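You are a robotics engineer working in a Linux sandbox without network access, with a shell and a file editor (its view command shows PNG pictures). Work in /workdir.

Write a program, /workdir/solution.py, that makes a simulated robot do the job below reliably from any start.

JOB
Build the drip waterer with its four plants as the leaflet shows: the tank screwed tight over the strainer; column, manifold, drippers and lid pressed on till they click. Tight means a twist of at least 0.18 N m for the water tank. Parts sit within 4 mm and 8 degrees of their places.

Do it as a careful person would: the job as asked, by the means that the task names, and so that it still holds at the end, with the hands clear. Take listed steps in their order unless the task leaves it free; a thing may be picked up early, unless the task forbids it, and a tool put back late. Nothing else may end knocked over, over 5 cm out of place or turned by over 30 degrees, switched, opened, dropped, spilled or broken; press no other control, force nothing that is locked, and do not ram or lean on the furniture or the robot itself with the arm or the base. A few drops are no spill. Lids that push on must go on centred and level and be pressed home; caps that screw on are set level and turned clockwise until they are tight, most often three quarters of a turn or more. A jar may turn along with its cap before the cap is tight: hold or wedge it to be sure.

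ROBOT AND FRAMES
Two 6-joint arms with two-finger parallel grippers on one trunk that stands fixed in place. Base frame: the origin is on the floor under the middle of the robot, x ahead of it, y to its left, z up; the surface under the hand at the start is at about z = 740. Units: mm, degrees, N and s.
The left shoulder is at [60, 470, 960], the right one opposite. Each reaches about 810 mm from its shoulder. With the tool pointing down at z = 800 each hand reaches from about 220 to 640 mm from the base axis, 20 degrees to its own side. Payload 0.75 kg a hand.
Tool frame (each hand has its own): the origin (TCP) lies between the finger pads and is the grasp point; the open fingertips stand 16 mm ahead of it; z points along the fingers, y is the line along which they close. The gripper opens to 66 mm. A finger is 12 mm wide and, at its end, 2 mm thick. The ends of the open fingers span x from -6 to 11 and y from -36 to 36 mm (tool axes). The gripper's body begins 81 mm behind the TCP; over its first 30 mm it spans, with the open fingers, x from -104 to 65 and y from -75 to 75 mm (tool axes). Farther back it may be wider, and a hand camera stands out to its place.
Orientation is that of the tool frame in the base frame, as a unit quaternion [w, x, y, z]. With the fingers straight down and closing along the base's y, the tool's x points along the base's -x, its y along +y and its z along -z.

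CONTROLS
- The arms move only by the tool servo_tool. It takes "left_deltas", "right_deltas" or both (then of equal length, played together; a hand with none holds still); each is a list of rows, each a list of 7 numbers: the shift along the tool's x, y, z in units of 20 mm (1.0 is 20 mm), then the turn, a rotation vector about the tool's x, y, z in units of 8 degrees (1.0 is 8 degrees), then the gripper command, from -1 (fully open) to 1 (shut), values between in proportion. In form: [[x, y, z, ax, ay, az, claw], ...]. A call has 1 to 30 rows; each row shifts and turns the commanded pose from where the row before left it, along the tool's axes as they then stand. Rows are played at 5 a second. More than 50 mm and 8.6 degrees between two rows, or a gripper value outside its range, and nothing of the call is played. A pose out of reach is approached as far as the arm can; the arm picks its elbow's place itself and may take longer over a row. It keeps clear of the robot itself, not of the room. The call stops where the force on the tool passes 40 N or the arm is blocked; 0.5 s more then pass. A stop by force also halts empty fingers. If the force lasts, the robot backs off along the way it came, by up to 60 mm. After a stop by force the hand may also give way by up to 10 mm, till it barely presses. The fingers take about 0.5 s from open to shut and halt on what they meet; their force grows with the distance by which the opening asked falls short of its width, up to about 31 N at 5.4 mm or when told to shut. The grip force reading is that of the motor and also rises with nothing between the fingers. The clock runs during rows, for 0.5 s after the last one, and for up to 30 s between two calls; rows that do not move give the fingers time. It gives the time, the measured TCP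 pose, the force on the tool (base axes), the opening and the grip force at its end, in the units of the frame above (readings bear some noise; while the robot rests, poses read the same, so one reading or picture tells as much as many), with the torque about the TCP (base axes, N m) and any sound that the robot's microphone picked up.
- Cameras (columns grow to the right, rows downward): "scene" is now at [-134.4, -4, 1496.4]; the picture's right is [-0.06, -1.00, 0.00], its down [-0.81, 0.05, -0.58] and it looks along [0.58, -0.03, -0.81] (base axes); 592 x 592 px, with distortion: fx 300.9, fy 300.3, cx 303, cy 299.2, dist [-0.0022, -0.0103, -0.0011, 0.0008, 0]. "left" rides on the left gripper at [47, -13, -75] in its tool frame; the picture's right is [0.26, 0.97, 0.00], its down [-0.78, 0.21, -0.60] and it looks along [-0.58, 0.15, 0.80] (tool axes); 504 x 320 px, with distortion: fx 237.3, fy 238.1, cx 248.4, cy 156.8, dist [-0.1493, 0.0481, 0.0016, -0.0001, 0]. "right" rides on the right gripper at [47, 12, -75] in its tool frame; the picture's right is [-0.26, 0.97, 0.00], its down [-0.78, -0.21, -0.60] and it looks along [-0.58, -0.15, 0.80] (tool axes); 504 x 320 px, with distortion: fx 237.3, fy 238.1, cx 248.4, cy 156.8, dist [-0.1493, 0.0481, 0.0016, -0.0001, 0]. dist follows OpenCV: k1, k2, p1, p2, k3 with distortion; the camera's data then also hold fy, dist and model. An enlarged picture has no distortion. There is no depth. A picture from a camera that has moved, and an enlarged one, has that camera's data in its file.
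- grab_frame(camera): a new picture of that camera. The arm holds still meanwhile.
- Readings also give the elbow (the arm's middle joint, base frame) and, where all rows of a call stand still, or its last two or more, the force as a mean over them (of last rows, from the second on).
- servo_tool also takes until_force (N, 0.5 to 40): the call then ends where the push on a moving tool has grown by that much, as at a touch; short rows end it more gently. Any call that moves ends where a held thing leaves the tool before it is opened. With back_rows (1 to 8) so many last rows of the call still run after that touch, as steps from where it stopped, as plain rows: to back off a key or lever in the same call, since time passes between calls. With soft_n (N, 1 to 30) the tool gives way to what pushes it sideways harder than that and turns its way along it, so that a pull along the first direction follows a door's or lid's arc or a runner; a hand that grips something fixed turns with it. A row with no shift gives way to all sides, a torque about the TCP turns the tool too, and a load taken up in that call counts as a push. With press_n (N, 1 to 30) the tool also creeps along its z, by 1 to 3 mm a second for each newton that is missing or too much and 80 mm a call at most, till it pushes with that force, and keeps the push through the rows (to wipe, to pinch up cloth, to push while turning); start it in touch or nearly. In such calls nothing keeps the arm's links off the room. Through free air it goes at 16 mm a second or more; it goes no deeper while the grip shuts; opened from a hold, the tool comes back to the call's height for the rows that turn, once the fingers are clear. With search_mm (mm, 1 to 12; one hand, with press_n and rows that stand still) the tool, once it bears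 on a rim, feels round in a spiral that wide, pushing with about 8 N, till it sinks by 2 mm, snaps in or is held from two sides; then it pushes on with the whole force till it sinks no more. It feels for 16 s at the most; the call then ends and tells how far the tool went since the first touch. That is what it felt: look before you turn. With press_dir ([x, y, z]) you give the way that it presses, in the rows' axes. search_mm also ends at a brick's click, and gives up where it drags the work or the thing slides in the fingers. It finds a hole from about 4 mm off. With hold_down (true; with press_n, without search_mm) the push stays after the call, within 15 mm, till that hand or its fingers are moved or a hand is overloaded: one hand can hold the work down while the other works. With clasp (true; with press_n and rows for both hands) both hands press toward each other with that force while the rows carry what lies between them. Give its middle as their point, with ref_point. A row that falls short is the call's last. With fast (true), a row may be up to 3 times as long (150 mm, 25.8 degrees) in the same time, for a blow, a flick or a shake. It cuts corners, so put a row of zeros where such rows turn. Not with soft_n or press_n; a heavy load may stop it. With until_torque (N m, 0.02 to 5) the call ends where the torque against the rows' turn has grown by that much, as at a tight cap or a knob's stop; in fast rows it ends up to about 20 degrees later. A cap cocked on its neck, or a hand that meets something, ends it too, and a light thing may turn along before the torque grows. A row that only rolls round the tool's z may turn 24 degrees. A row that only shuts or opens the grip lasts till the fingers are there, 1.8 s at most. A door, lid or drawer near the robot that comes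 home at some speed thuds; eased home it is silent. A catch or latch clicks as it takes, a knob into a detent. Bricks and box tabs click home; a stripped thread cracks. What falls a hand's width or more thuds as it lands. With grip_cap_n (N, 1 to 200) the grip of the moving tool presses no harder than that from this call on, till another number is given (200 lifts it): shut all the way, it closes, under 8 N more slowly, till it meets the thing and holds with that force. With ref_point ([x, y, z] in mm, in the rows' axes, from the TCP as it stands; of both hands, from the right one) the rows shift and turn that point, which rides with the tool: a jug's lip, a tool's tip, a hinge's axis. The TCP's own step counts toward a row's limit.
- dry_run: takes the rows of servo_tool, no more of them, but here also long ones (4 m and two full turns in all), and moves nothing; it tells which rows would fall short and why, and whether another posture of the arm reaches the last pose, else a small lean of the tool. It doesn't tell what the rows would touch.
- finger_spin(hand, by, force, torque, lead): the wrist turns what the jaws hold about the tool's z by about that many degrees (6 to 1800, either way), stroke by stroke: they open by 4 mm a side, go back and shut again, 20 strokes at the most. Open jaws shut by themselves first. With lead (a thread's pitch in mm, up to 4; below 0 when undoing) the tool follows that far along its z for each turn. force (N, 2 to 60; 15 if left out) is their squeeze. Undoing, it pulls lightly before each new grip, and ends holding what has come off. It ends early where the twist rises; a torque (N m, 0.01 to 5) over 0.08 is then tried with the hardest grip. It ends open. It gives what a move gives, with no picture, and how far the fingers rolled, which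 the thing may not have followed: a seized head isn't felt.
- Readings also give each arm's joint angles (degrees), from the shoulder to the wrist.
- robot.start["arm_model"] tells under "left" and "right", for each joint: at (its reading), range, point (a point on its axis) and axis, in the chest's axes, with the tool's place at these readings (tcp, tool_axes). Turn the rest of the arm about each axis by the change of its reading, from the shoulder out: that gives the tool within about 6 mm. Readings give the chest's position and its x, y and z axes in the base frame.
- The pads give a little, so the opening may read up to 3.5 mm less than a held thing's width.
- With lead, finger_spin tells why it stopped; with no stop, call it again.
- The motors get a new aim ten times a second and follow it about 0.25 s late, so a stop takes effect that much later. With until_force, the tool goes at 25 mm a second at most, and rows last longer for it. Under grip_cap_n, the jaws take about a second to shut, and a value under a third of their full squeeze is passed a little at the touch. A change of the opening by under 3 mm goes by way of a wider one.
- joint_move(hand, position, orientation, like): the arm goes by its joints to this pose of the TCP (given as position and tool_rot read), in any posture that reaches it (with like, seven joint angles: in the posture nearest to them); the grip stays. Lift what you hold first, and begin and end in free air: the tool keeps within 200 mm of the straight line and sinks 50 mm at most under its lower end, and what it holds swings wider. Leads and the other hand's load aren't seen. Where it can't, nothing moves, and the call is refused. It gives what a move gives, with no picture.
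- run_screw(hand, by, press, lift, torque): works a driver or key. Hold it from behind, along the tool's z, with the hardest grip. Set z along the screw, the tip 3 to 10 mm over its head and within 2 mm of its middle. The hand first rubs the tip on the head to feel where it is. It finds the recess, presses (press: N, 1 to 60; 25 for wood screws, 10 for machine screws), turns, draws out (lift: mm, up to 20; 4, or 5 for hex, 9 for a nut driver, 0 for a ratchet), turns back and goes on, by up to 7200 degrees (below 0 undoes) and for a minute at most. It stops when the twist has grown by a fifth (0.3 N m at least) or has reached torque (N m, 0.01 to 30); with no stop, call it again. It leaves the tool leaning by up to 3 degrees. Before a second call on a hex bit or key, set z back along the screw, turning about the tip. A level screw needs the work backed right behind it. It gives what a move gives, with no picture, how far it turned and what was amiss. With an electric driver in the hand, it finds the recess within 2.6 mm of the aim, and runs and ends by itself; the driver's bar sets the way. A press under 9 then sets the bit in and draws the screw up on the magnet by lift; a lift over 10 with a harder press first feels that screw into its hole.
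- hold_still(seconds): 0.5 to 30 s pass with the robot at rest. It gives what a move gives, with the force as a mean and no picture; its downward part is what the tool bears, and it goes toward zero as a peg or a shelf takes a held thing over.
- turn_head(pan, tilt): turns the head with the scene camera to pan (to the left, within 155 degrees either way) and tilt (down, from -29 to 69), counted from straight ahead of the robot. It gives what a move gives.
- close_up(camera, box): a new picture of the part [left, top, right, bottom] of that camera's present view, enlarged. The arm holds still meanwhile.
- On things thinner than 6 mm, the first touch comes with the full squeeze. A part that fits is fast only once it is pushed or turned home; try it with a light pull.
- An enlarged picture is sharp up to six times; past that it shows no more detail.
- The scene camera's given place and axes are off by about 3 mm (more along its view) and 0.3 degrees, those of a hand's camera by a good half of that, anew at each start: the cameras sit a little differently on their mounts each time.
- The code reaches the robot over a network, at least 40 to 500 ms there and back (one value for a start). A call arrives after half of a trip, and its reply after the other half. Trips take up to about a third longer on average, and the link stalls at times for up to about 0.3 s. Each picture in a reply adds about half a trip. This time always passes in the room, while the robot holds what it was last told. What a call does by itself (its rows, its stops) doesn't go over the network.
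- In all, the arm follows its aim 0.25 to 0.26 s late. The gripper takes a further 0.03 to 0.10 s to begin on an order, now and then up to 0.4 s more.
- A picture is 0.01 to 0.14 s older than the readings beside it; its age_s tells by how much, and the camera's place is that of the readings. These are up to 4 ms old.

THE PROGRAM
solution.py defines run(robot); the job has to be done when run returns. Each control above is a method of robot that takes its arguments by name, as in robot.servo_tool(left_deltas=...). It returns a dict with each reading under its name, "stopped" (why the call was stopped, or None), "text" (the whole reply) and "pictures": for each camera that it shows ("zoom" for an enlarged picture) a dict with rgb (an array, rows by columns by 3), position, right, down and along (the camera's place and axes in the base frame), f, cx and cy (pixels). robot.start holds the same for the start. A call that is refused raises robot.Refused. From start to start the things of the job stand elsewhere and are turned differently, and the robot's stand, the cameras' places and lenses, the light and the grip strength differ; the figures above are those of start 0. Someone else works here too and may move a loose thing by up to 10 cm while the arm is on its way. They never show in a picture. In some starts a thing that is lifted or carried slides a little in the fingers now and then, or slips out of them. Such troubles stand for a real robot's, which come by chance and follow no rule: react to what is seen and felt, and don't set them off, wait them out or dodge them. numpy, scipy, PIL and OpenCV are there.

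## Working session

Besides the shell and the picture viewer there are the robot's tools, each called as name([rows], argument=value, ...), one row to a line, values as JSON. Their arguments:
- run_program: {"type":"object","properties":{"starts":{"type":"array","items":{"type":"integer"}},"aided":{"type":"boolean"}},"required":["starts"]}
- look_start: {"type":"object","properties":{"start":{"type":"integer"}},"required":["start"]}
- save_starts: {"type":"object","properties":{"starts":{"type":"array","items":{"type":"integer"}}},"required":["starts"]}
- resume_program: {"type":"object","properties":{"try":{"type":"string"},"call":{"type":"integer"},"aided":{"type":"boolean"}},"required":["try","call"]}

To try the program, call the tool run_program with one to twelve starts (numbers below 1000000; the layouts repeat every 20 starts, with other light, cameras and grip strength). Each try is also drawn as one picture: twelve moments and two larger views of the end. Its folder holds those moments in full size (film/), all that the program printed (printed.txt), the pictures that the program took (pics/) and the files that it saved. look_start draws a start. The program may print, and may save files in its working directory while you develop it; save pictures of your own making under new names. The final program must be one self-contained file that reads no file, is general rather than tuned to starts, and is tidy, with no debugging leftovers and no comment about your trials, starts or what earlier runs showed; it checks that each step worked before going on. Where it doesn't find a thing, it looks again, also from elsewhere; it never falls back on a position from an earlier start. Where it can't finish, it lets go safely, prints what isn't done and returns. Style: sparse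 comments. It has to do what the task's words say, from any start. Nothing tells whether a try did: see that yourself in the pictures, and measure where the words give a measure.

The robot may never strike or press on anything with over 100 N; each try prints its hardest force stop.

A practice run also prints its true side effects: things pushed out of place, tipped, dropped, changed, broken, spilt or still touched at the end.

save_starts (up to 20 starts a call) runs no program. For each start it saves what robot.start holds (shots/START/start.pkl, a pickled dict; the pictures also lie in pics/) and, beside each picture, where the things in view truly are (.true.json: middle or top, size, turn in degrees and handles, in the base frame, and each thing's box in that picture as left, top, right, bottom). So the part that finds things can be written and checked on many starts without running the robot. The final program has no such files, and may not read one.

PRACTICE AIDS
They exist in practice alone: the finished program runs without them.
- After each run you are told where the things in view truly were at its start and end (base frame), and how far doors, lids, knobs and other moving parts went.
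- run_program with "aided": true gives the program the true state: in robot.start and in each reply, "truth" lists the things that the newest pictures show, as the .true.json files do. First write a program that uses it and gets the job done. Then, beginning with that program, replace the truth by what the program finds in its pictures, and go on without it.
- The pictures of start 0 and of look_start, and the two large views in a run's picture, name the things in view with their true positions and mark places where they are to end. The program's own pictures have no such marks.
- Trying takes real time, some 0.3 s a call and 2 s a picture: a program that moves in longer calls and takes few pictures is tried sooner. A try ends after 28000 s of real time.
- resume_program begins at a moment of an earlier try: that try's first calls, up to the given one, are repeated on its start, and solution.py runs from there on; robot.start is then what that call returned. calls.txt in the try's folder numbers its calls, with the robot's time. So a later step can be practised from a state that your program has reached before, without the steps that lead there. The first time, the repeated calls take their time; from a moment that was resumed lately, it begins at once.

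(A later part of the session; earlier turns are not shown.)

```bash
cd /workdir && cat src/a_math.py src/b_shapes.py src/c_parts.py
```

```text
"""Builds the drip waterer: column, pots, manifold, drippers, strainer, tank, lid.

Parts and hands are located by fitting edge models to the pictures of the head
and hand cameras; the same fits teach each arm how far it is from its readings.
"""
from dataclasses import dataclass, replace
from functools import cached_property, lru_cache
from itertools import chain, combinations, product, zip_longest

import cv2
import numpy as np
from scipy.spatial import ConvexHull, KDTree
from scipy.spatial.transform import Rotation

UP = np.array([0.0, 0.0, 1.0])
DEG = np.pi / 180


class Trouble(Exception):
    """A step did not work."""


# ---------------------------------------------------------------- geometry

def norm(v):
    return float(np.linalg.norm(v))


def unit(v):
    return v / np.maximum(np.linalg.norm(v, axis=-1, keepdims=True), 1e-9)


def damped(matrix, target, damping):
    return np.linalg.solve(matrix.T @ matrix + damping ** 2 * np.eye(matrix.shape[1]), matrix.T @ target)


def rot(vector):
    return cv2.Rodrigues(np.array(vector, float))[0]


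def rotvec(matrix):
    return Rotation.from_matrix(matrix).as_rotvec()


def pose(position=(0, 0, 0), axes=None):
    T = np.eye(4)
    T[:3, 3] = position
    if axes is not None:
        T[:3, :3] = axes
    return T


def upright(position, yaw=0.0):
    return pose(position, rot(UP * yaw * DEG))


def tipped(yaw, tilt):
    return upright(0, yaw) @ pose(0, rot([0, tilt * DEG, 0]))


def inverse(T):
    return pose(-T[:3, :3].T @ T[:3, 3], T[:3, :3].T)


def apply(T, points):
    return np.asarray(points, float) @ T[:3, :3].T + T[:3, 3]


def shifted(T, by):
    return pose(T[:3, 3] + by, T[:3, :3])


def nudged(T, twist):
    """T shifted, and turned about its own origin, in its parent's axes."""
    return pose(T[:3, 3] + twist[:3], rot(twist[3:]) @ T[:3, :3])


def twist_to(A, B):
    return np.r_[B[:3, 3] - A[:3, 3], rotvec(B[:3, :3] @ A[:3, :3].T)]


def yaw_of(T):
    return np.arctan2(T[1, 0] - T[0, 1], T[0, 0] + T[1, 1]) / DEG


def tilt_of(T):
    return np.arccos(np.clip(T[2, 2], -1, 1)) / DEG


def leaning(heading, lean):
    """Tool axes with the fingers closing level, `lean` degrees from straight down."""
    return tipped(heading, 180 - lean)[:3, :3]


def spread(x, y, z, rx, ry, rz):
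    """Covariance of a twist, from deviations in mm and degrees."""
    return np.diag(np.array([x, y, z, rx * DEG, ry * DEG, rz * DEG]) ** 2)


# ------------------------------------------------------------------ shapes

ANY, GREEN, GREY, WHITE, BLACK, RED, YELLOW, BLUE, WOOD, LEAF = range(10)
EDGE_STEP = 1.0


class Shape:
    """Sample points on a part's edges, and the convex solids that can hide them."""

    def __init__(self):
        self.edges, self.cones, self.solids = [], [], []

    def line(self, a, b, tint):
        self.edges.append(line_samples(np.array(a, float), np.array(b, float), tint))
        return self

    def circle(self, z, r, tint, at=(0, 0)):
        a = np.linspace(0, 2 * np.pi, int(2 * np.pi * r / EDGE_STEP), endpoint=False)
        c, s, o = np.cos(a), np.sin(a), np.zeros_like(a)
        self.edges.append(np.c_[at[0] + r * c, at[1] + r * s, o + z, -s, c, o, o + tint])
        return self

    def frame(self, z, half, tint, at=(0, 0)):
        corners = rectangle(z, half, at)
        for k in range(4):
            self.line(corners[k - 1], corners[k], tint)
        return self

    def solid(self, vertices, opaque=True):
        vertices = np.array(vertices, float)
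        planes = np.unique(ConvexHull(vertices).equations.round(5), axis=0)
        middle = vertices.mean(0)
        radius = np.linalg.norm(vertices - middle, axis=1).max() if opaque else -np.inf
        self.solids.append((planes, middle, radius, vertices))
        return self

    def cone(self, z0, r0, z1, r1, tint=None, at=(0, 0), rims=(True, True), opaque=True):
        self.solid([[at[0] + r * np.cos(t), at[1] + r * np.sin(t), z]
                    for z, r in ((z0, r0), (z1, r1)) for t in np.arange(20) * np.pi / 10], opaque)
        if tint is not None:
            self.cones.append((z0, r0, z1, r1, tint, np.array(at, float)))
            for drawn, z, r in zip(rims, (z0, z1), (r0, r1)):
                if drawn:
                    self.circle(z, r, tint, at)
        return self

    def block(self, z0, half0, z1, half1, tint=None, at=(0, 0), rims=(True, True)):
        low, high = rectangle(z0, half0, at), rectangle(z1, half1, at)
        self.solid(np.r_[low, high])
        if tint is not None:
            for a, b in zip(low, high):
                self.line(a, b, tint)
            for drawn, z, half in zip(rims, (z0, z1), (half0, half1)):
                if drawn:
                    self.frame(z, half, tint, at)
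        return self

    def samples(self, eye):
        """Rows of point, tangent and tint: the edges, and the outlines seen from `eye`."""
        rows = [np.zeros((0, 7))] + self.edges
        for z0, r0, z1, r1, tint, at in self.cones:
            away = eye[:2] - at
            cos = (r0 + (r1 - r0) * (eye[2] - z0) / (z1 - z0)) / max(norm(away), 1e-6)
            if abs(cos) < 0.98:
                for side in (-1, 1):
                    a = np.arctan2(away[1], away[0]) + side * np.arccos(cos)
                    out = np.array([np.cos(a), np.sin(a)])
                    rows.append(line_samples(np.r_[at + r0 * out, z0], np.r_[at + r1 * out, z1], tint))
        return np.concatenate(rows)

    def hides(self, eye, points, grow=-0.15):
        rays = eye - points
        length = np.linalg.norm(rays, axis=1)
        rays = rays / length[:, None]
        hidden = np.zeros(len(points), bool)
        for planes, middle, radius, _ in self.solids:
            along = np.clip(((middle - points) * rays).sum(1), 0, length)
            miss = np.linalg.norm(points + along[:, None] * rays - middle, axis=1)
            near = np.flatnonzero((miss < radius + grow + 1) & ~hidden)
            if len(near):
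                rate = rays[near] @ planes[:, :3].T + 1e-9
                t = (grow - points[near] @ planes[:, :3].T - planes[:, 3]) / rate
                enter = np.where(rate < 0, t, 0).max(1)
                leave = np.minimum(np.where(rate > 0, t, np.inf).min(1), length[near])
                hidden[near] = leave > np.maximum(enter, 0)
        return hidden

    def distance(self, points):
        """A lower bound of each point's distance from the solids; below 0 inside."""
        return np.min([(points @ p[:, :3].T + p[:, 3]).max(1) for p, *_ in self.solids], axis=0)

    def vertices(self):
        return np.concatenate([s[3] for s in self.solids])

    @cached_property
    def cloud(self):
        """Points all over the solids' faces."""
        rng, points = np.random.default_rng(0), [self.vertices()] + [e[::4, :3] for e in self.edges]
        for *_, vertices in self.solids:
            for a, b, c in vertices[ConvexHull(vertices).simplices]:
                points.append(rng.dirichlet([1, 1, 1], round(norm(np.cross(b - a, c - a)) / 60)) @ [a, b, c])
        return np.concatenate(points)


def line_samples(a, b, tint):
    n = max(1, round(norm(b - a) / EDGE_STEP))
    t = (np.arange(n)[:, None] + 0.5) / n
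    return np.c_[a + t * (b - a), np.tile(np.r_[unit(b - a), tint], (n, 1))]


def rectangle(z, half, at):
    a, b = np.broadcast_to(half, 2)
    return np.array([[at[0] + i * a, at[1] + j * b, z] for i, j in ((1, 1), (-1, 1), (-1, -1), (1, -1))], float)


def compass(radius):
    return [(radius, 0), (0, radius), (-radius, 0), (0, -radius)]


def base_shape():
    s = Shape().cone(0, 106, 11.5, 105.3, GREEN, rims=(False, True))
    s.block(12, 17, 34, 17, GREEN).frame(34, 8.1, GREEN)
    for at in compass(70):
        s.cone(12, 24.4, 24, 24.4, GREEN, at).circle(24, 20.2, GREEN, at)
    return s


def column_shape():
    s = Shape().block(0, 6, 3, 8, BLACK).block(3, 8, 18, 8, BLACK, rims=(False, False))
    s.block(18, 10.9, 79.7, 10.9, GREY)
    return s.block(79.7, 8, 89, 8, GREY).block(89, 8, 92, 6, GREY, rims=(False, True))


def pot_shape():
    s = Shape().cone(0, 17.1, 32, 21.6, ANY, rims=(True, False)).cone(32, 23, 41.8, 23, WHITE)
    return s.circle(41.8, 20.3, WHITE).cone(44, 19, 68, 17)


def manifold_shape():
    s = Shape().block(0, 13.8, 15, 13.8, BLACK, rims=(True, False)).block(15, 21.8, 26.7, 21.8, BLACK)
    for at in compass(51):
        half = (30.8, 9.9) if at[0] else (9.9, 30.8)
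        s.block(15.2, half, 26.7, half, BLACK, at)
    for at in compass(70):
        s.circle(26.7, 3.8, BLACK, at)
    return s.cone(26.7, 15.2, 38, 15.2, BLACK, rims=(False, True)).circle(38, 6.8, BLACK)


def dripper_shape():
    s = Shape().cone(0, 1, 8, 3.2, BLACK, rims=(False, False)).cone(8, 3.2, 26, 3.2, BLACK, rims=(False, False))
    return s.cone(26, 7.2, 42, 7.2, RED)


def strainer_shape():
    s = Shape().cone(0, 4.8, 3.6, 6.4, ANY, rims=(True, False)).cone(3.6, 6.4, 16.3, 6.4, ANY, rims=(False, False))
    return s.cone(16.3, 10.4, 19.3, 10.4, YELLOW).cone(19.3, 5.9, 35.7, 5.9, YELLOW)


def tank_shape():
    s = Shape().cone(0, 20.3, 13.4, 20.3, BLUE, rims=(True, False)).cone(13.4, 27, 17.9, 27, BLUE)
    s.circle(17.9, 12.3, BLUE).circle(80, 23.7, BLUE)
    s.cone(74.7, 26.9, 80, 26.9, BLUE, opaque=False)
    return s.cone(17.9, 26.9, 74.7, 26.9, ANY, rims=(False, False), opaque=False)


def lid_shape():
    s = Shape().cone(0, 19.5, 5, 23.5, BLUE, rims=(True, False)).cone(5, 23.5, 8.7, 23.5, BLUE, rims=(False, False))
    return s.cone(8.7, 27.4, 12.8, 27.4, BLUE).cone(12.8, 8.7, 28.2, 8.7, BLUE)


def pot_board_shape():
    return Shape().block(0, (99.8, 119.8), 8.7, (99.8, 119.8), WOOD).block(8.7, 19.8, 28.5, 19.8, WOOD, (0, -75))


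def parts_board_shape():
    s = Shape().block(0, (149.8, 139.8), 8.7, (149.8, 139.8), WOOD)
    return s.block(8.7, (14.8, 124.8), 36.8, (14.8, 124.8), WOOD, (-110, 0))


def finger_outline(gap):
    s = Shape()
    for side in (-1, 1):
        y = side * gap / 2
        s.line([-1.2, y, 15.6], [9.2, y, 15.6], BLACK).line([-1.2, y, 15.6], [-9.2, y, -30], BLACK)
        s.line([9.0, y + side * 0.5, 15.6], [18.2, y + side * 8.5, -20], BLACK)
    return s


@lru_cache(None)
def hand_shape(side, gap):
    s = Shape()
    for sign in (-1, 1):
        for sections in (((16, (-1.5, 9.3), 1), (-35, (-16, 22), 13)), ((-35, (-16, 22), 13), (-81, (-30, 27), 22))):
            s.solid([[x, sign * (gap / 2 + y), z] for z, xs, thick in sections for x in xs for y in (0, thick)])
    s.block(-111, (33, 75), -81, (33, 75)).block(-230, 30, -111, 30)
    s.block(-140, (40, 22), -90, (40, 22), at=(-66, 0))
    return s.block(-97, (17, 12), -80, (17, 12), at=(48, -14 if side == "left" else 14))


@dataclass(frozen=True, eq=False)
class Kind:
    """Sizes are in the part's own frame, whose origin is the middle of its foot."""

    name: str
    shape: Shape
    places: list         # on the base
    seat: float          # height of the foot when it is home
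    stored: float        # height of the foot on its board
    depth: float         # from first entering to home
    width: float         # between the fingers
    grip: float          # height of the grasp
    pinch: tuple         # the point of the tool that holds it there
    leans: range
    top: float
    push: float          # the hardest push that it gets, in N
    square: bool = False

    @property
    def clicks(self):
        return self.push > 10

    @property
    def stands(self):
        return self.stored == BOARD

    def attitudes(self, tilts):
        """Poses about its middle that cover every way to lie with these tilts."""
        step = 260 / np.linalg.norm(self.shape.vertices() - UP * self.top / 2, axis=1).max()
        for tilt in tilts:
            yaws = np.linspace(0, 360, int(360 * np.sin(tilt * DEG) / step) + 1, endpoint=False)
            spins = np.arange(0, 90, 30 if self is COLUMN else 6) if self.square and tilt != 90 else [0]
            for yaw, spin in product(yaws, spins):
                yield tipped(yaw, tilt) @ upright(-UP * self.top / 2, spin)


TABLE, BOARD = 740.0, 8.7
MIDDLE, PADS, TIPS = [(0, 0)], (2, 0, 3), (6, 0, 12)
FLAT, STEEP = range(45, 66, 5), range(25, 56, 5)
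COLUMN = Kind("column", column_shape(), MIDDLE, 16, 10.8, 18, 22, 62, PADS, FLAT, 92, 23, True)
POT = Kind("pot", pot_shape(), compass(70), 12, BOARD, 12, 46, 37, (4, 0, 9), FLAT, 68, 3)
MANIFOLD = Kind("manifold", manifold_shape(), MIDDLE, 95.7, BOARD, 12, 30, 34, TIPS, STEEP, 38, 23, True)
DRIPPER = Kind("dripper", dripper_shape(), compass(70), 96.4, 10.9, 26, 14.4, 34, TIPS, STEEP, 42, 18)
STRAINER = Kind("strainer", strainer_shape(), MIDDLE, 117.7, 20.4, 17, 11.4, 27.5, TIPS, STEEP, 36, 5)
TANK = Kind("tank", tank_shape(), MIDDLE, 122.5, BOARD, 31, 53, 50, PADS, FLAT, 80, 3)
LID = Kind("lid", lid_shape(), MIDDLE, 194.1, BOARD, 9, 17, 21, TIPS, STEEP, 28, 23)
KINDS = (COLUMN, POT, MANIFOLD, DRIPPER, STRAINER, TANK, LID)
BOARDS = (
    (pot_board_shape(), [(COLUMN, (0, -75))] + [(POT, (x, y)) for x in (-50, 50) for y in (0, 80)]),
    (parts_board_shape(), [(DRIPPER, (-110, y)) for y in (-50, 0, 50, 100)]
     + [(STRAINER, (-110, -100)), (LID, (-20, 100)), (TANK, (100, 100)), (MANIFOLD, (45, -40))]))
```

```bash
cd /workdir && cat src/e_arm.py src/f_world.py
```

```text
# -------------------------------------------------------------------- arms

JOINTS = [0, 1, 3, 4, 5, 6]
OPEN, EMPTY = 66.0, 2.0
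LEAST_BEND = 10 * DEG
JOINT_STEP = np.array([8, 8, 9, 12, 9, 12]) * DEG
LEAST_MOVE = np.array([0.025, 0.04, 0.06, 0.15, 0.08, 0.2]) * DEG
STIFFNESS = np.array([1.5, 3.5, 5.5, 1.0, 2.4, 0.4]) / DEG  # N m per radian


class Arm:
    """One soft arm, steered by the true pose of its hand.

    Friction lets each joint rest anywhere in a band round its command, so a joint
    is commanded to the band's edge to move and to its middle to stay.
    """

    def __init__(self, job, side):
        self.job, self.side = job, side
        start = job.robot.start
        model = start["arm_model"][side]
        chest = pose(start["chest position"], Rotation.from_matrix(np.array(start["chest axes"]).T).as_matrix())
        self.zero = np.array(model["at"])[JOINTS] * DEG
        self.limits = 0.99 * np.array(model["range"])[JOINTS].T * DEG
        self.points = apply(chest, np.array(model["point"])[JOINTS])
        self.axes = unit(np.array(model["axis"])[JOINTS] @ chest[:3, :3].T)
        self.tool = chest @ pose(model["tcp"], Rotation.from_matrix(np.array(model["tool_axes"]).T).as_matrix())
        self.shoulder = self.points[1]
        self.parked = pose([340, self.shoulder[1], 1010], leaning(0, 0))
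        self.wrist = apply(inverse(self.tool), self.points[4])
        self.q, self.opening = self.zero, OPEN
        self.errors = np.zeros(self.error_terms(self.q).shape[1])
        self.doubt = np.eye(len(self.errors))
        self.hand = Body(side + " hand")
        self.hand.halo = 0.5
        self.links = [Body("link", Shape().block(-30, 38, 330, 38)) for _ in range(2)]
        self.read(start)
        self.command = self.forward(self.q)[0]
        self.camera = Body(side, None, inverse(self.command) @ camera_pose(start["pictures"][side]), self.hand)
        self.trim = np.zeros((6, 2))
        self.trim_doubt = (0.4 * self.band(self.q)[1][:, None, None]) ** 2 * np.eye(2)
        self.held = None

    def forward(self, q):
        """Tool pose, Jacobian, and a point on each joint's axis."""
        T, axes, points = np.eye(4), [], []
        for axis, point, angle in zip(self.axes, self.points, q - self.zero):
            axes.append(T[:3, :3] @ axis)
            points.append(apply(T, point))
            R = rot(axis * angle)
            T = T @ pose(point - R @ point, R)
        T, axes, points = T @ self.tool, np.array(axes), np.array(points)
        return T, np.r_[np.cross(axes, T[:3, 3] - points).T, axes.T], points

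    def gravity(self, q):
        """Rough torque of the links' weight about each joint, in N m."""
        T, J, p = self.forward(q)
        links = ((1, 8.0, 0.3 * p[1] + 0.7 * p[2]), (2, 3.5, (p[2] + p[3]) / 2),
                 (3, 4.0, (p[3] + p[4]) / 2), (5, 7.0, apply(T, [-10, 0, -110])))
        return sum((J[3:].T * np.cross(middle - p, -weight * UP)).sum(1) * (np.arange(6) <= last)
                   for last, weight, middle in links) / 1000

    def error_terms(self, q):
        """The hand's twist for one deviation of each cause: zeros, sag, scale, tool, mount, lengths, scatter."""
        T, J, p = self.forward(q)
        R, zero, one = T[:3, :3], np.zeros((3, 3)), np.eye(3)
        return np.hstack([
            J * DEG * [0.5, 1.0, 1.5, 1.5, 2.0, 1.5],
            J * DEG * self.gravity(q) * [0, 0.08, 0.4, 1.5, 1.5, 1.5],
            J * (q - self.zero) * 0.004,
            np.block([[2.0 * R, zero], [zero, DEG * R]]),
            np.block([[3.0 * one, 0.5 * DEG * np.cross(one, T[:3, 3] - p[1]).T], [zero, 0.5 * DEG * one]]),
            np.r_[unit(p[[2, 4]] - p[[1, 2]]).T, zero[:, :2]],
            np.diag([0.4] * 3 + [0.12 * DEG] * 3)])

    def true_pose(self, q):
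        return nudged(self.forward(q)[0], self.error_terms(q) @ self.errors)

    def uncertainty(self):
        """Covariance of the hand's pose before a new look, which forgets the last look's scatter."""
        self.doubt[-6:], self.doubt[:, -6:] = 0, 0
        self.doubt[-6:, -6:] = np.eye(6)
        self.errors[-6:] = 0
        self.hand.local = self.true_pose(self.q)
        H = self.error_terms(self.q)
        return H @ self.doubt @ H.T

    def learn(self, prior, posterior):
        """Takes over what a fit found out about the hand's pose."""
        gain = self.doubt @ self.error_terms(self.q).T @ np.linalg.inv(prior)
        self.errors = self.errors + gain @ twist_to(self.true_pose(self.q), self.hand.pose)
        self.doubt = self.doubt - gain @ (prior - posterior) @ gain.T
        self.doubt += 0.002 * (np.eye(len(self.doubt)) - self.doubt)

    def read(self, reply):
        w, x, y, z = reply[self.side + "_tool_rot"]
        seen = pose(reply[self.side + "_position"], Rotation.from_quat([x, y, z, w]).as_matrix())
        q = np.array(reply[self.side + "_joint angles"])[JOINTS] * DEG
        T, J, joints = self.forward(q)
        weight = np.array([0.01] * 3 + [1.0] * 3)
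        self.q = q + np.linalg.lstsq(np.r_[J * weight[:, None], np.eye(6)],
                                     np.r_[twist_to(T, seen) * weight, np.zeros(6)], rcond=None)[0]
        self.gap = reply[self.side + "_finger_gap"]
        self.force = np.array(reply.get(self.side + "_mean force", reply[self.side + "_force"]), float)
        self.torque = np.array(reply[self.side + "_torque"], float)
        self.hand.local, self.hand.shape = self.true_pose(self.q), hand_shape(self.side, round(self.gap))
        for link, a, b in zip(self.links, joints[[1, 2]], joints[[2, 4]]):
            along, across = unit(b - a), J[3:, 1]
            link.local = pose(a, np.c_[np.cross(across, along), across, along])

    def heading_to(self, point):
        return np.arctan2(point[1] - self.shoulder[1], point[0] - self.shoulder[0]) / DEG

    def stretch(self, T):
        return norm(apply(T, self.wrist) - self.shoulder)

    def posture(self, T):
        """The readings for a tool pose, with the elbow up and the wrist bent forward."""
        upper, fore = self.points[2] - self.shoulder, self.points[4] - self.points[2]
        a, b = norm(upper), norm(fore)

        def angles(v):
            c = min(norm(v), a + b - 0.1)
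            rise = np.arctan2(v[2], norm(v[:2])) + np.arccos((a * a + c * c - b * b) / (2 * a * c))
            elbow = np.arccos((c * c - a * a - b * b) / (2 * a * b))
            return np.array([np.arctan2(v[1], v[0]) * self.axes[0, 2], -rise, elbow])

        q = self.zero[:3] + angles(apply(T, self.wrist) - self.shoulder) - angles(upper + fore)
        straight, J, _ = self.forward(np.r_[q, 0, 0, 0])
        roll, pitch, spin = J[3:, 3:].T
        frame = np.c_[roll, pitch, np.cross(roll, pitch)]
        M = frame.T @ T[:3, :3] @ straight[:3, :3].T @ frame
        return np.r_[q, np.arctan2(M[1, 0], -M[2, 0]), np.arccos(np.clip(M[0, 0], -1, 1)),
                     np.arctan2(M[0, 1], M[0, 2]) * (roll @ spin)]

    def solve(self, T):
        """The joint readings at which the hand truly is at T."""
        q, weight = self.posture(T), np.array([0.005] * 3 + [1.0] * 3)
        for _ in range(3):
            aim = nudged(T, -self.error_terms(q) @ self.errors)
            q = self.posture(aim)
        for _ in range(3):
            now, J, _ = self.forward(q)
            miss = twist_to(now, aim) * weight
            q = q + damped(J * weight[:, None], miss, 0.01)
        if norm(miss) > 0.005:
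            raise Trouble(f"the {self.side} arm cannot reach {T[:3, 3].round()}")
        return q

    def band(self, q):
        """Middle and half width of the band in which each joint rests round its command."""
        load = self.gravity(q)
        middle = load * [0, 0.195, 0.11, 0.6, 0.35, 0] * DEG
        half = (np.array([0.14, 0.6, 0.15, 0.18, 0.24, 0.22]) + abs(load) * [0, 0.075, 0.09, 0, 0, 0]) * DEG
        return middle + self.trim[:, 0], np.maximum(half + self.trim[:, 1], 0.2 * half)

    def commanded(self, q, way):
        middle, half = self.band(q)
        return q - middle + way * half

    def rows_to(self, T):
        twist = twist_to(self.command, T)
        n = int(max(norm(twist[:3]) / 48, norm(twist[3:]) / DEG / 8.2)) + 1
        rows, claw = [], float(np.clip(1 - 2 * self.opening / OPEN, -1, 1))
        for _ in range(n):
            back = self.command[:3, :3].T
            rows.append([*map(float, back @ twist[:3] / n / 20), *map(float, back @ twist[3:] / n / DEG / 8), claw])
            self.command = nudged(self.command, twist / n)
        return rows

    def play(self, commands):
        rows = [row for q in commands for row in self.rows_to(self.forward(q)[0])]
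        for k in range(0, len(rows), 30):
            reply = self.job.call("servo_tool", **{self.side + "_deltas": rows[k:k + 30]})
            if reply["stopped"] or "out of reach" in reply["text"]:
                self.resync()
                raise Trouble(f"the {self.side} arm was stopped: {reply['stopped'] or 'out of reach'}")
            if self.held and self.gap < EMPTY:
                raise Trouble(f"the {self.held.name} slipped out")

    def resync(self):
        """Rows are relative to the last command, so give the robot one that is known."""
        q = self.commanded(self.q, 0)
        self.command = T = self.forward(q)[0]
        try:
            self.job.call("joint_move", hand=self.side, position=T[:3, 3].tolist(),
                          orientation=np.roll(Rotation.from_matrix(T[:3, :3]).as_quat(), 1).tolist(),
                          like=np.insert(q / DEG, 2, 0).tolist())
        except self.job.robot.Refused:
            self.command = self.forward(self.q)[0]

    def follow(self, path, free=True):
        """Takes the joints along a path; in free air, learns where the friction band lies."""
        start, steps = self.q, np.diff([self.q] + path, axis=0)
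        ways = np.sign(steps) * (abs(steps).sum(0) > LEAST_MOVE)
        commands = [self.commanded(q, way) for q, way in zip(path, ways)]
        self.play(commands + commands[-1:] * 2 + [self.commanded(path[-1], 0.3 * ways[-1])])
        if free:
            self.learn_band(start, path[-1], ways[-1])

    def learn_band(self, start, aim, way):
        half, far = self.band(aim)[1], min(norm(aim - start) / (30 * DEG), 1)
        stuck = (way * (self.q - start) < 0.02 * DEG)
        miss = np.clip(self.q - aim - 0.04 * DEG * way * stuck, -0.7 * DEG, 0.7 * DEG)
        noise = 0.05 * DEG + (0.05 + 0.1 * far) * half
        noise[[3, 5]] *= 2 / max(abs(np.sin(aim[4])), 0.05)
        for k in range(6):
            self.trim_doubt[k] += (0.012 * DEG + 0.12 * far * half[k]) ** 2 * np.diag([1, 0.4])
            if way[k]:
                h = np.array([1, -way[k]])
                gain = self.trim_doubt[k] @ h / (h @ self.trim_doubt[k] @ h + noise[k] ** 2)
                self.trim[k] += gain * miss[k]
                self.trim_doubt[k] -= np.outer(gain, h @ self.trim_doubt[k])

    def line(self, start, goal, step):
        """Postures that take the TCP straight to the goal and the wrist round its singular posture."""
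        s = np.linspace(0, 1, 400)
        change = goal - start
        squeeze = min(1, 170 * DEG / max(abs(change[3]), 1e-6))
        wrist = (1 - s) * start[4] + s * goal[4] * np.exp(1j * squeeze * change[3])
        dense = start + np.outer(s, change) + np.outer(np.angle(wrist) / squeeze - s * change[3], [0, 0, 0, 1, 0, -1])
        dense[:, 4] = np.maximum(abs(wrist), LEAST_BEND)
        dense = dense.clip(*self.limits)
        here = self.forward(start)[0]
        twist = twist_to(here, self.forward(goal)[0])
        steady = max(norm(twist[:3]) / step, norm(twist[3:]) / DEG / 6.5, 0.1) / len(s)
        rows = np.r_[0, np.maximum((abs(np.diff(dense, axis=0)) / JOINT_STEP).max(1), steady).cumsum()]
        t = np.linspace(0, 1, int(1.3 * rows[-1]) + 2)[1:]
        path = []
        for share in np.interp((0.4 * t + 0.6 * t * t * (3 - 2 * t)) * rows[-1], rows, s):
            q = np.array([np.interp(share, s, joint) for joint in dense.T])
            for _ in range(5):
                T, J, _ = self.forward(q)
                q[:3] += damped(J[:3, :3], here[:3, 3] + share * twist[:3] - T[:3, 3], 25)
            path.append(q)
        return path

    def path_through(self, poses, step=30.0):
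        path = [self.q]
        for T in poses:
            path += self.line(path[-1], self.solve(T), step)
        return path[1:]

    def move(self, *poses, step=30.0, free=True):
        self.follow(self.path_through(poses, step), free)

    def settle(self, T, point=(0, 0, 0), within=0.7, height=3.0, tries=5):
        """Trims the joints till a point of the hand is where T puts it."""
        aim = apply(T, point)
        for _ in range(tries):
            here = self.true_pose(self.q)
            miss, turn = aim - apply(here, point), twist_to(here, T)[3:]
            if norm(turn) > (0.6 + within / 2) * DEG:
                self.move(T, step=10)
            elif norm(miss[:2]) > within or abs(miss[2]) > height:
                miss[2] *= abs(miss[2]) > height / 2
                J = self.forward(self.q)[1]
                rate = J[:3, :3] + np.cross(J[3:, :3].T, here[:3, :3] @ point).T
                self.follow([self.q + np.r_[0.9 * np.linalg.solve(rate, miss), 0, 0, 0]])
            else:
                return

    def press(self, path, point, force):
        """Follows a path while a point of the hand bears straight down."""
        T, J, _ = self.forward(path[-1])
        push = -force * UP
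        torque = J.T @ np.r_[push, np.cross(T[:3, :3] @ point, push)] / 1000
        ways = np.clip(np.diff([self.q] + path, axis=0) / LEAST_MOVE, -1, 1)
        commands = [self.commanded(q, way) + torque / STIFFNESS for q, way in zip(path, ways)]
        self.play(commands + commands[-1:])

    def relax(self):
        self.play([self.commanded(self.q, 0)] * 2)

    def grip(self, opening, **options):
        self.opening = opening
        self.job.call("servo_tool", **{self.side + "_deltas": self.rows_to(self.command) * 4}, **options)


# ------------------------------------------------------------------- world

WORKTOP = np.array([[280.0, -640.0], [770.0, 600.0]])


class Part(Body):
    def __init__(self, kind, local=None):
        super().__init__(kind.name, kind.shape, local)
        self.kind, self.grip = kind, None
        self.lost, self.astray, self.home = local is None, False, False

    def leeway(self, shift, height, tilt, turn):
        """Covariance of its twist about its grip; a round part's turn about its own axis is left alone."""
        to_parent = np.eye(3) if self.parent is None else self.parent.pose[:3, :3].T
        axes = self.local[:3, :3]
        frame = np.block([[to_parent, np.cross(self.kind.grip * axes[:, 2], axes.T).T], [np.zeros((3, 3)), axes]])
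        return frame @ spread(shift, shift, height, tilt, tilt, turn * self.kind.square) @ frame.T

    def has_entered(self, seat):
        T = inverse(seat.pose) @ self.pose
        return norm(T[:2, 3]) < 4.5 and -12 < T[2, 3] < self.kind.depth - 3 and tilt_of(T) < 10


class World:
    """The robot, and what its cameras have shown of the things on the table."""

    def __init__(self, robot):
        self.robot, self.heard = robot, ""
        self.arms = [Arm(self, side) for side in ("left", "right")]
        self.lenses = {name: (p["f"], np.array([p["cx"], p["cy"]]), np.array(np.shape(p["rgb"])[1::-1]))
                       for name, p in robot.start["pictures"].items()}
        self.head = Body("scene")
        self.base = Body("base", base_shape())
        self.crown = Body("crown", parent=self.base)  # all that the column carries
        self.boards, self.parts = [], []

    @property
    def known(self):
        return [part for part in self.parts if not part.lost]

    @property
    def loose(self):
        return [part for part in self.known if not (part.home or part.grip)]

    @property
    def things(self):
        return [self.base] + self.boards + self.known

    def call(self, control, **arguments):
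        reply = getattr(self.robot, control)(**arguments)
        for arm in self.arms:
            arm.read(reply)
        self.heard += "".join(line for line in reply["text"].lower().splitlines() if "heard" in line)
        return reply

    def view(self, camera, centre=None, radius=None):
        f, principal, size = self.lenses[camera.name]
        middle = half = size / 2
        if centre is not None:
            p = apply(inverse(camera.pose), centre)
            scale = f / max(p[2], 1)
            half = half * min(scale * radius / half[1], 1)
            middle = np.clip(principal + scale * p[:2], half, size - half)
        box = [int(round(c)) for c in np.r_[middle - half, middle + half]]
        return View(camera, self.robot.close_up(camera=camera.name, box=box)["pictures"]["zoom"])

    def turn_head(self, pan, tilt):
        self.call("turn_head", pan=pan, tilt=tilt)
        self.call("hold_still", seconds=0.5)
        self.head.local = camera_pose(self.robot.grab_frame(camera="scene")["pictures"]["scene"])

    def fit(self, views, free, bodies=None, search=True):
        screens = self.things + [body for arm in self.arms for body in [arm.hand] + arm.links]
        return Fit([(view, bodies or self.things) for view in views], free, screens, search)

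    def look(self, views, free):
        """Fits the free things and the hands whose cameras took the views."""
        priors = {arm: arm.uncertainty() for arm in self.arms if any(v.camera is arm.camera for v in views)}
        fit = self.fit(views, {**free, **{arm.hand: prior for arm, prior in priors.items()}})
        for arm, prior in priors.items():
            if all(fit.support(view=v)[0] > 0.35 for v in views if v.camera is arm.camera):
                arm.learn(prior, fit.covariance(arm.hand))
            arm.hand.local = arm.true_pose(arm.q)
        return fit

    def overview(self):
        return [self.view(self.head, [520, y, TABLE + 20], 200) for y in (330, -20, -370)]

    def candidates(self, views, shape, rests, count, apart=12):
        """The likeliest poses of a shape; `rests` are poses at x = y = 0 in which it could lie."""
        found = []
        for view in views:
            middle = view.on_level(view.size / 2, TABLE) * [1, 1, 0]
            spots = middle + np.mgrid[-250:300:2.5, -240:240:2.5, 0:1].reshape(3, -1).T
            spots = spots[((spots[:, :2] > WORKTOP[0]) & (spots[:, :2] < WORKTOP[1])).all(1)]
            scores = np.array([view.scan(shape, shifted(rest, middle), spots - middle) for rest in rests])
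            for _ in range(count if scores.size else 0):
                rest, spot = np.unravel_index(scores.argmax(), scores.shape)
                found.append((scores[rest, spot], spots[spot], rests[rest], view))
                scores[:, np.linalg.norm(spots - spots[spot], axis=1) < apart] = 0
        kept = []
        for score, spot, rest, view in sorted(found, key=lambda f: -f[0]):
            if score > 0.25 and all(norm(spot - other) > apart for other, *_ in kept):
                kept.append((spot, rest, view))
        return [(shifted(rest, spot), view) for spot, rest, view in kept[:count]]

    def detect(self, views, shape, height, count, square, yaw=0):
        """Poses of up to `count` things of this shape that stand on the table or a board."""
        reach = np.linalg.norm(shape.vertices()[:, :2], axis=1).max()
        yaws = yaw + np.arange(-45, 45, 6 if reach > 40 else 18) if square else [0]
        found = []
        for T, view in self.candidates(views, shape, [upright(UP * (TABLE + height), a) for a in yaws], count + 2):
            body = Body("", shape, T)
            fit = Fit([(view, [body])], {body: spread(2, 2, 0, 0, 0, 5 * square)}, search=square)
            found.append((fit.support()[0], body.pose))
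        kept = []
        for support, T in sorted(found, key=lambda f: -f[0]):
            if support > 0.3 and all(norm(T[:3, 3] - other[:3, 3]) > 1.8 * reach for other in kept):
                kept.append(T)
        return kept[:count]

    def survey(self):
        """Finds the base, the parts and their boards, and levels the head camera by them."""
        for pan, tilt in ((0, 47), (8, 53), (-6, 42)):
            self.turn_head(pan, tilt)
            views = self.overview()
            bases = self.detect(views, self.base.shape, 0, 1, True)
            self.parts = []
            for kind in KINDS:
                poses = self.detect(views, kind.shape, kind.stored, len(kind.places), kind.square)
                self.parts += [Part(kind, T) for T, _ in zip_longest(poses, kind.places)]
            if bases and self.loose == self.parts:
                break
        if not bases:
            raise Trouble("the base was not found")
        self.base.local = bases[0]
        self.boards = [Body("board", shape, self.board_pose(slots)) for shape, slots in BOARDS]
        free = {part: part.leeway(3, 0, 0, 3) for part in self.loose}
        free.update({body: spread(3, 3, 0, 0, 0, 1.5) for body in self.boards + [self.base]})
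        self.fit(views, {**free, self.head: spread(0, 0, 4, 0.4, 0.4, 0)}, search=False)

    def resurvey(self):
        """Finds the base and the boards anew, and notes which parts are gone from their spots."""
        views = self.overview()
        for body in [self.base] + self.boards:
            fit = self.fit(views, {body: spread(4, 4, 0, 0, 0, 2)}, [body])
            if fit.misses(body):
                fit.undo()
                for T in self.detect(views, body.shape, 0, 1, True, yaw_of(body.pose)):
                    body.local = T
        for part in self.loose:
            self.confirm(views, part)
        return views

    def confirm(self, views, part):
        fit = self.fit(views, {part: part.leeway(2.5, 0, 0, 2)}, [part])
        fit.undo()
        part.lost = fit.misses(part)
        return not part.lost

    def board_pose(self, slots):
        """The pose that puts most of a board's slots under parts of their kind."""
        pairs = np.array([(complex(*at), complex(*p.at[:2])) for kind, at in slots for p in self.loose if p.kind is kind])
        options = []
        for (a, seen_a), (b, seen_b) in combinations(pairs, 2):
            if a != b and seen_a != seen_b:
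                turn = np.exp(1j * np.angle((seen_b - seen_a) / (b - a)))
                at = (seen_a + seen_b - turn * (a + b)) / 2
                options.append((np.exp(-abs(at + turn * pairs[:, 0] - pairs[:, 1]) ** 2 / 50).sum(), at, turn))
        _, at, turn = max(options, key=lambda o: o[0])
        return upright([at.real, at.imag, TABLE], np.angle(turn) / DEG)

    def align_camera(self, arm):
        """Finds the hand camera's place from the fingers' outlines at two openings."""
        sights = []
        for opening in (24, OPEN):
            arm.grip(opening)
            sights.append((self.view(arm.camera), [Body("fingers", finger_outline(arm.gap), None, arm.hand)]))
        fit = Fit(sights, {arm.camera: spread(1.5, 1.5, 1.5, 0.15, 0.15, 0.15)})
        if fit.support()[0] < 0.4:
            fit.undo()
```

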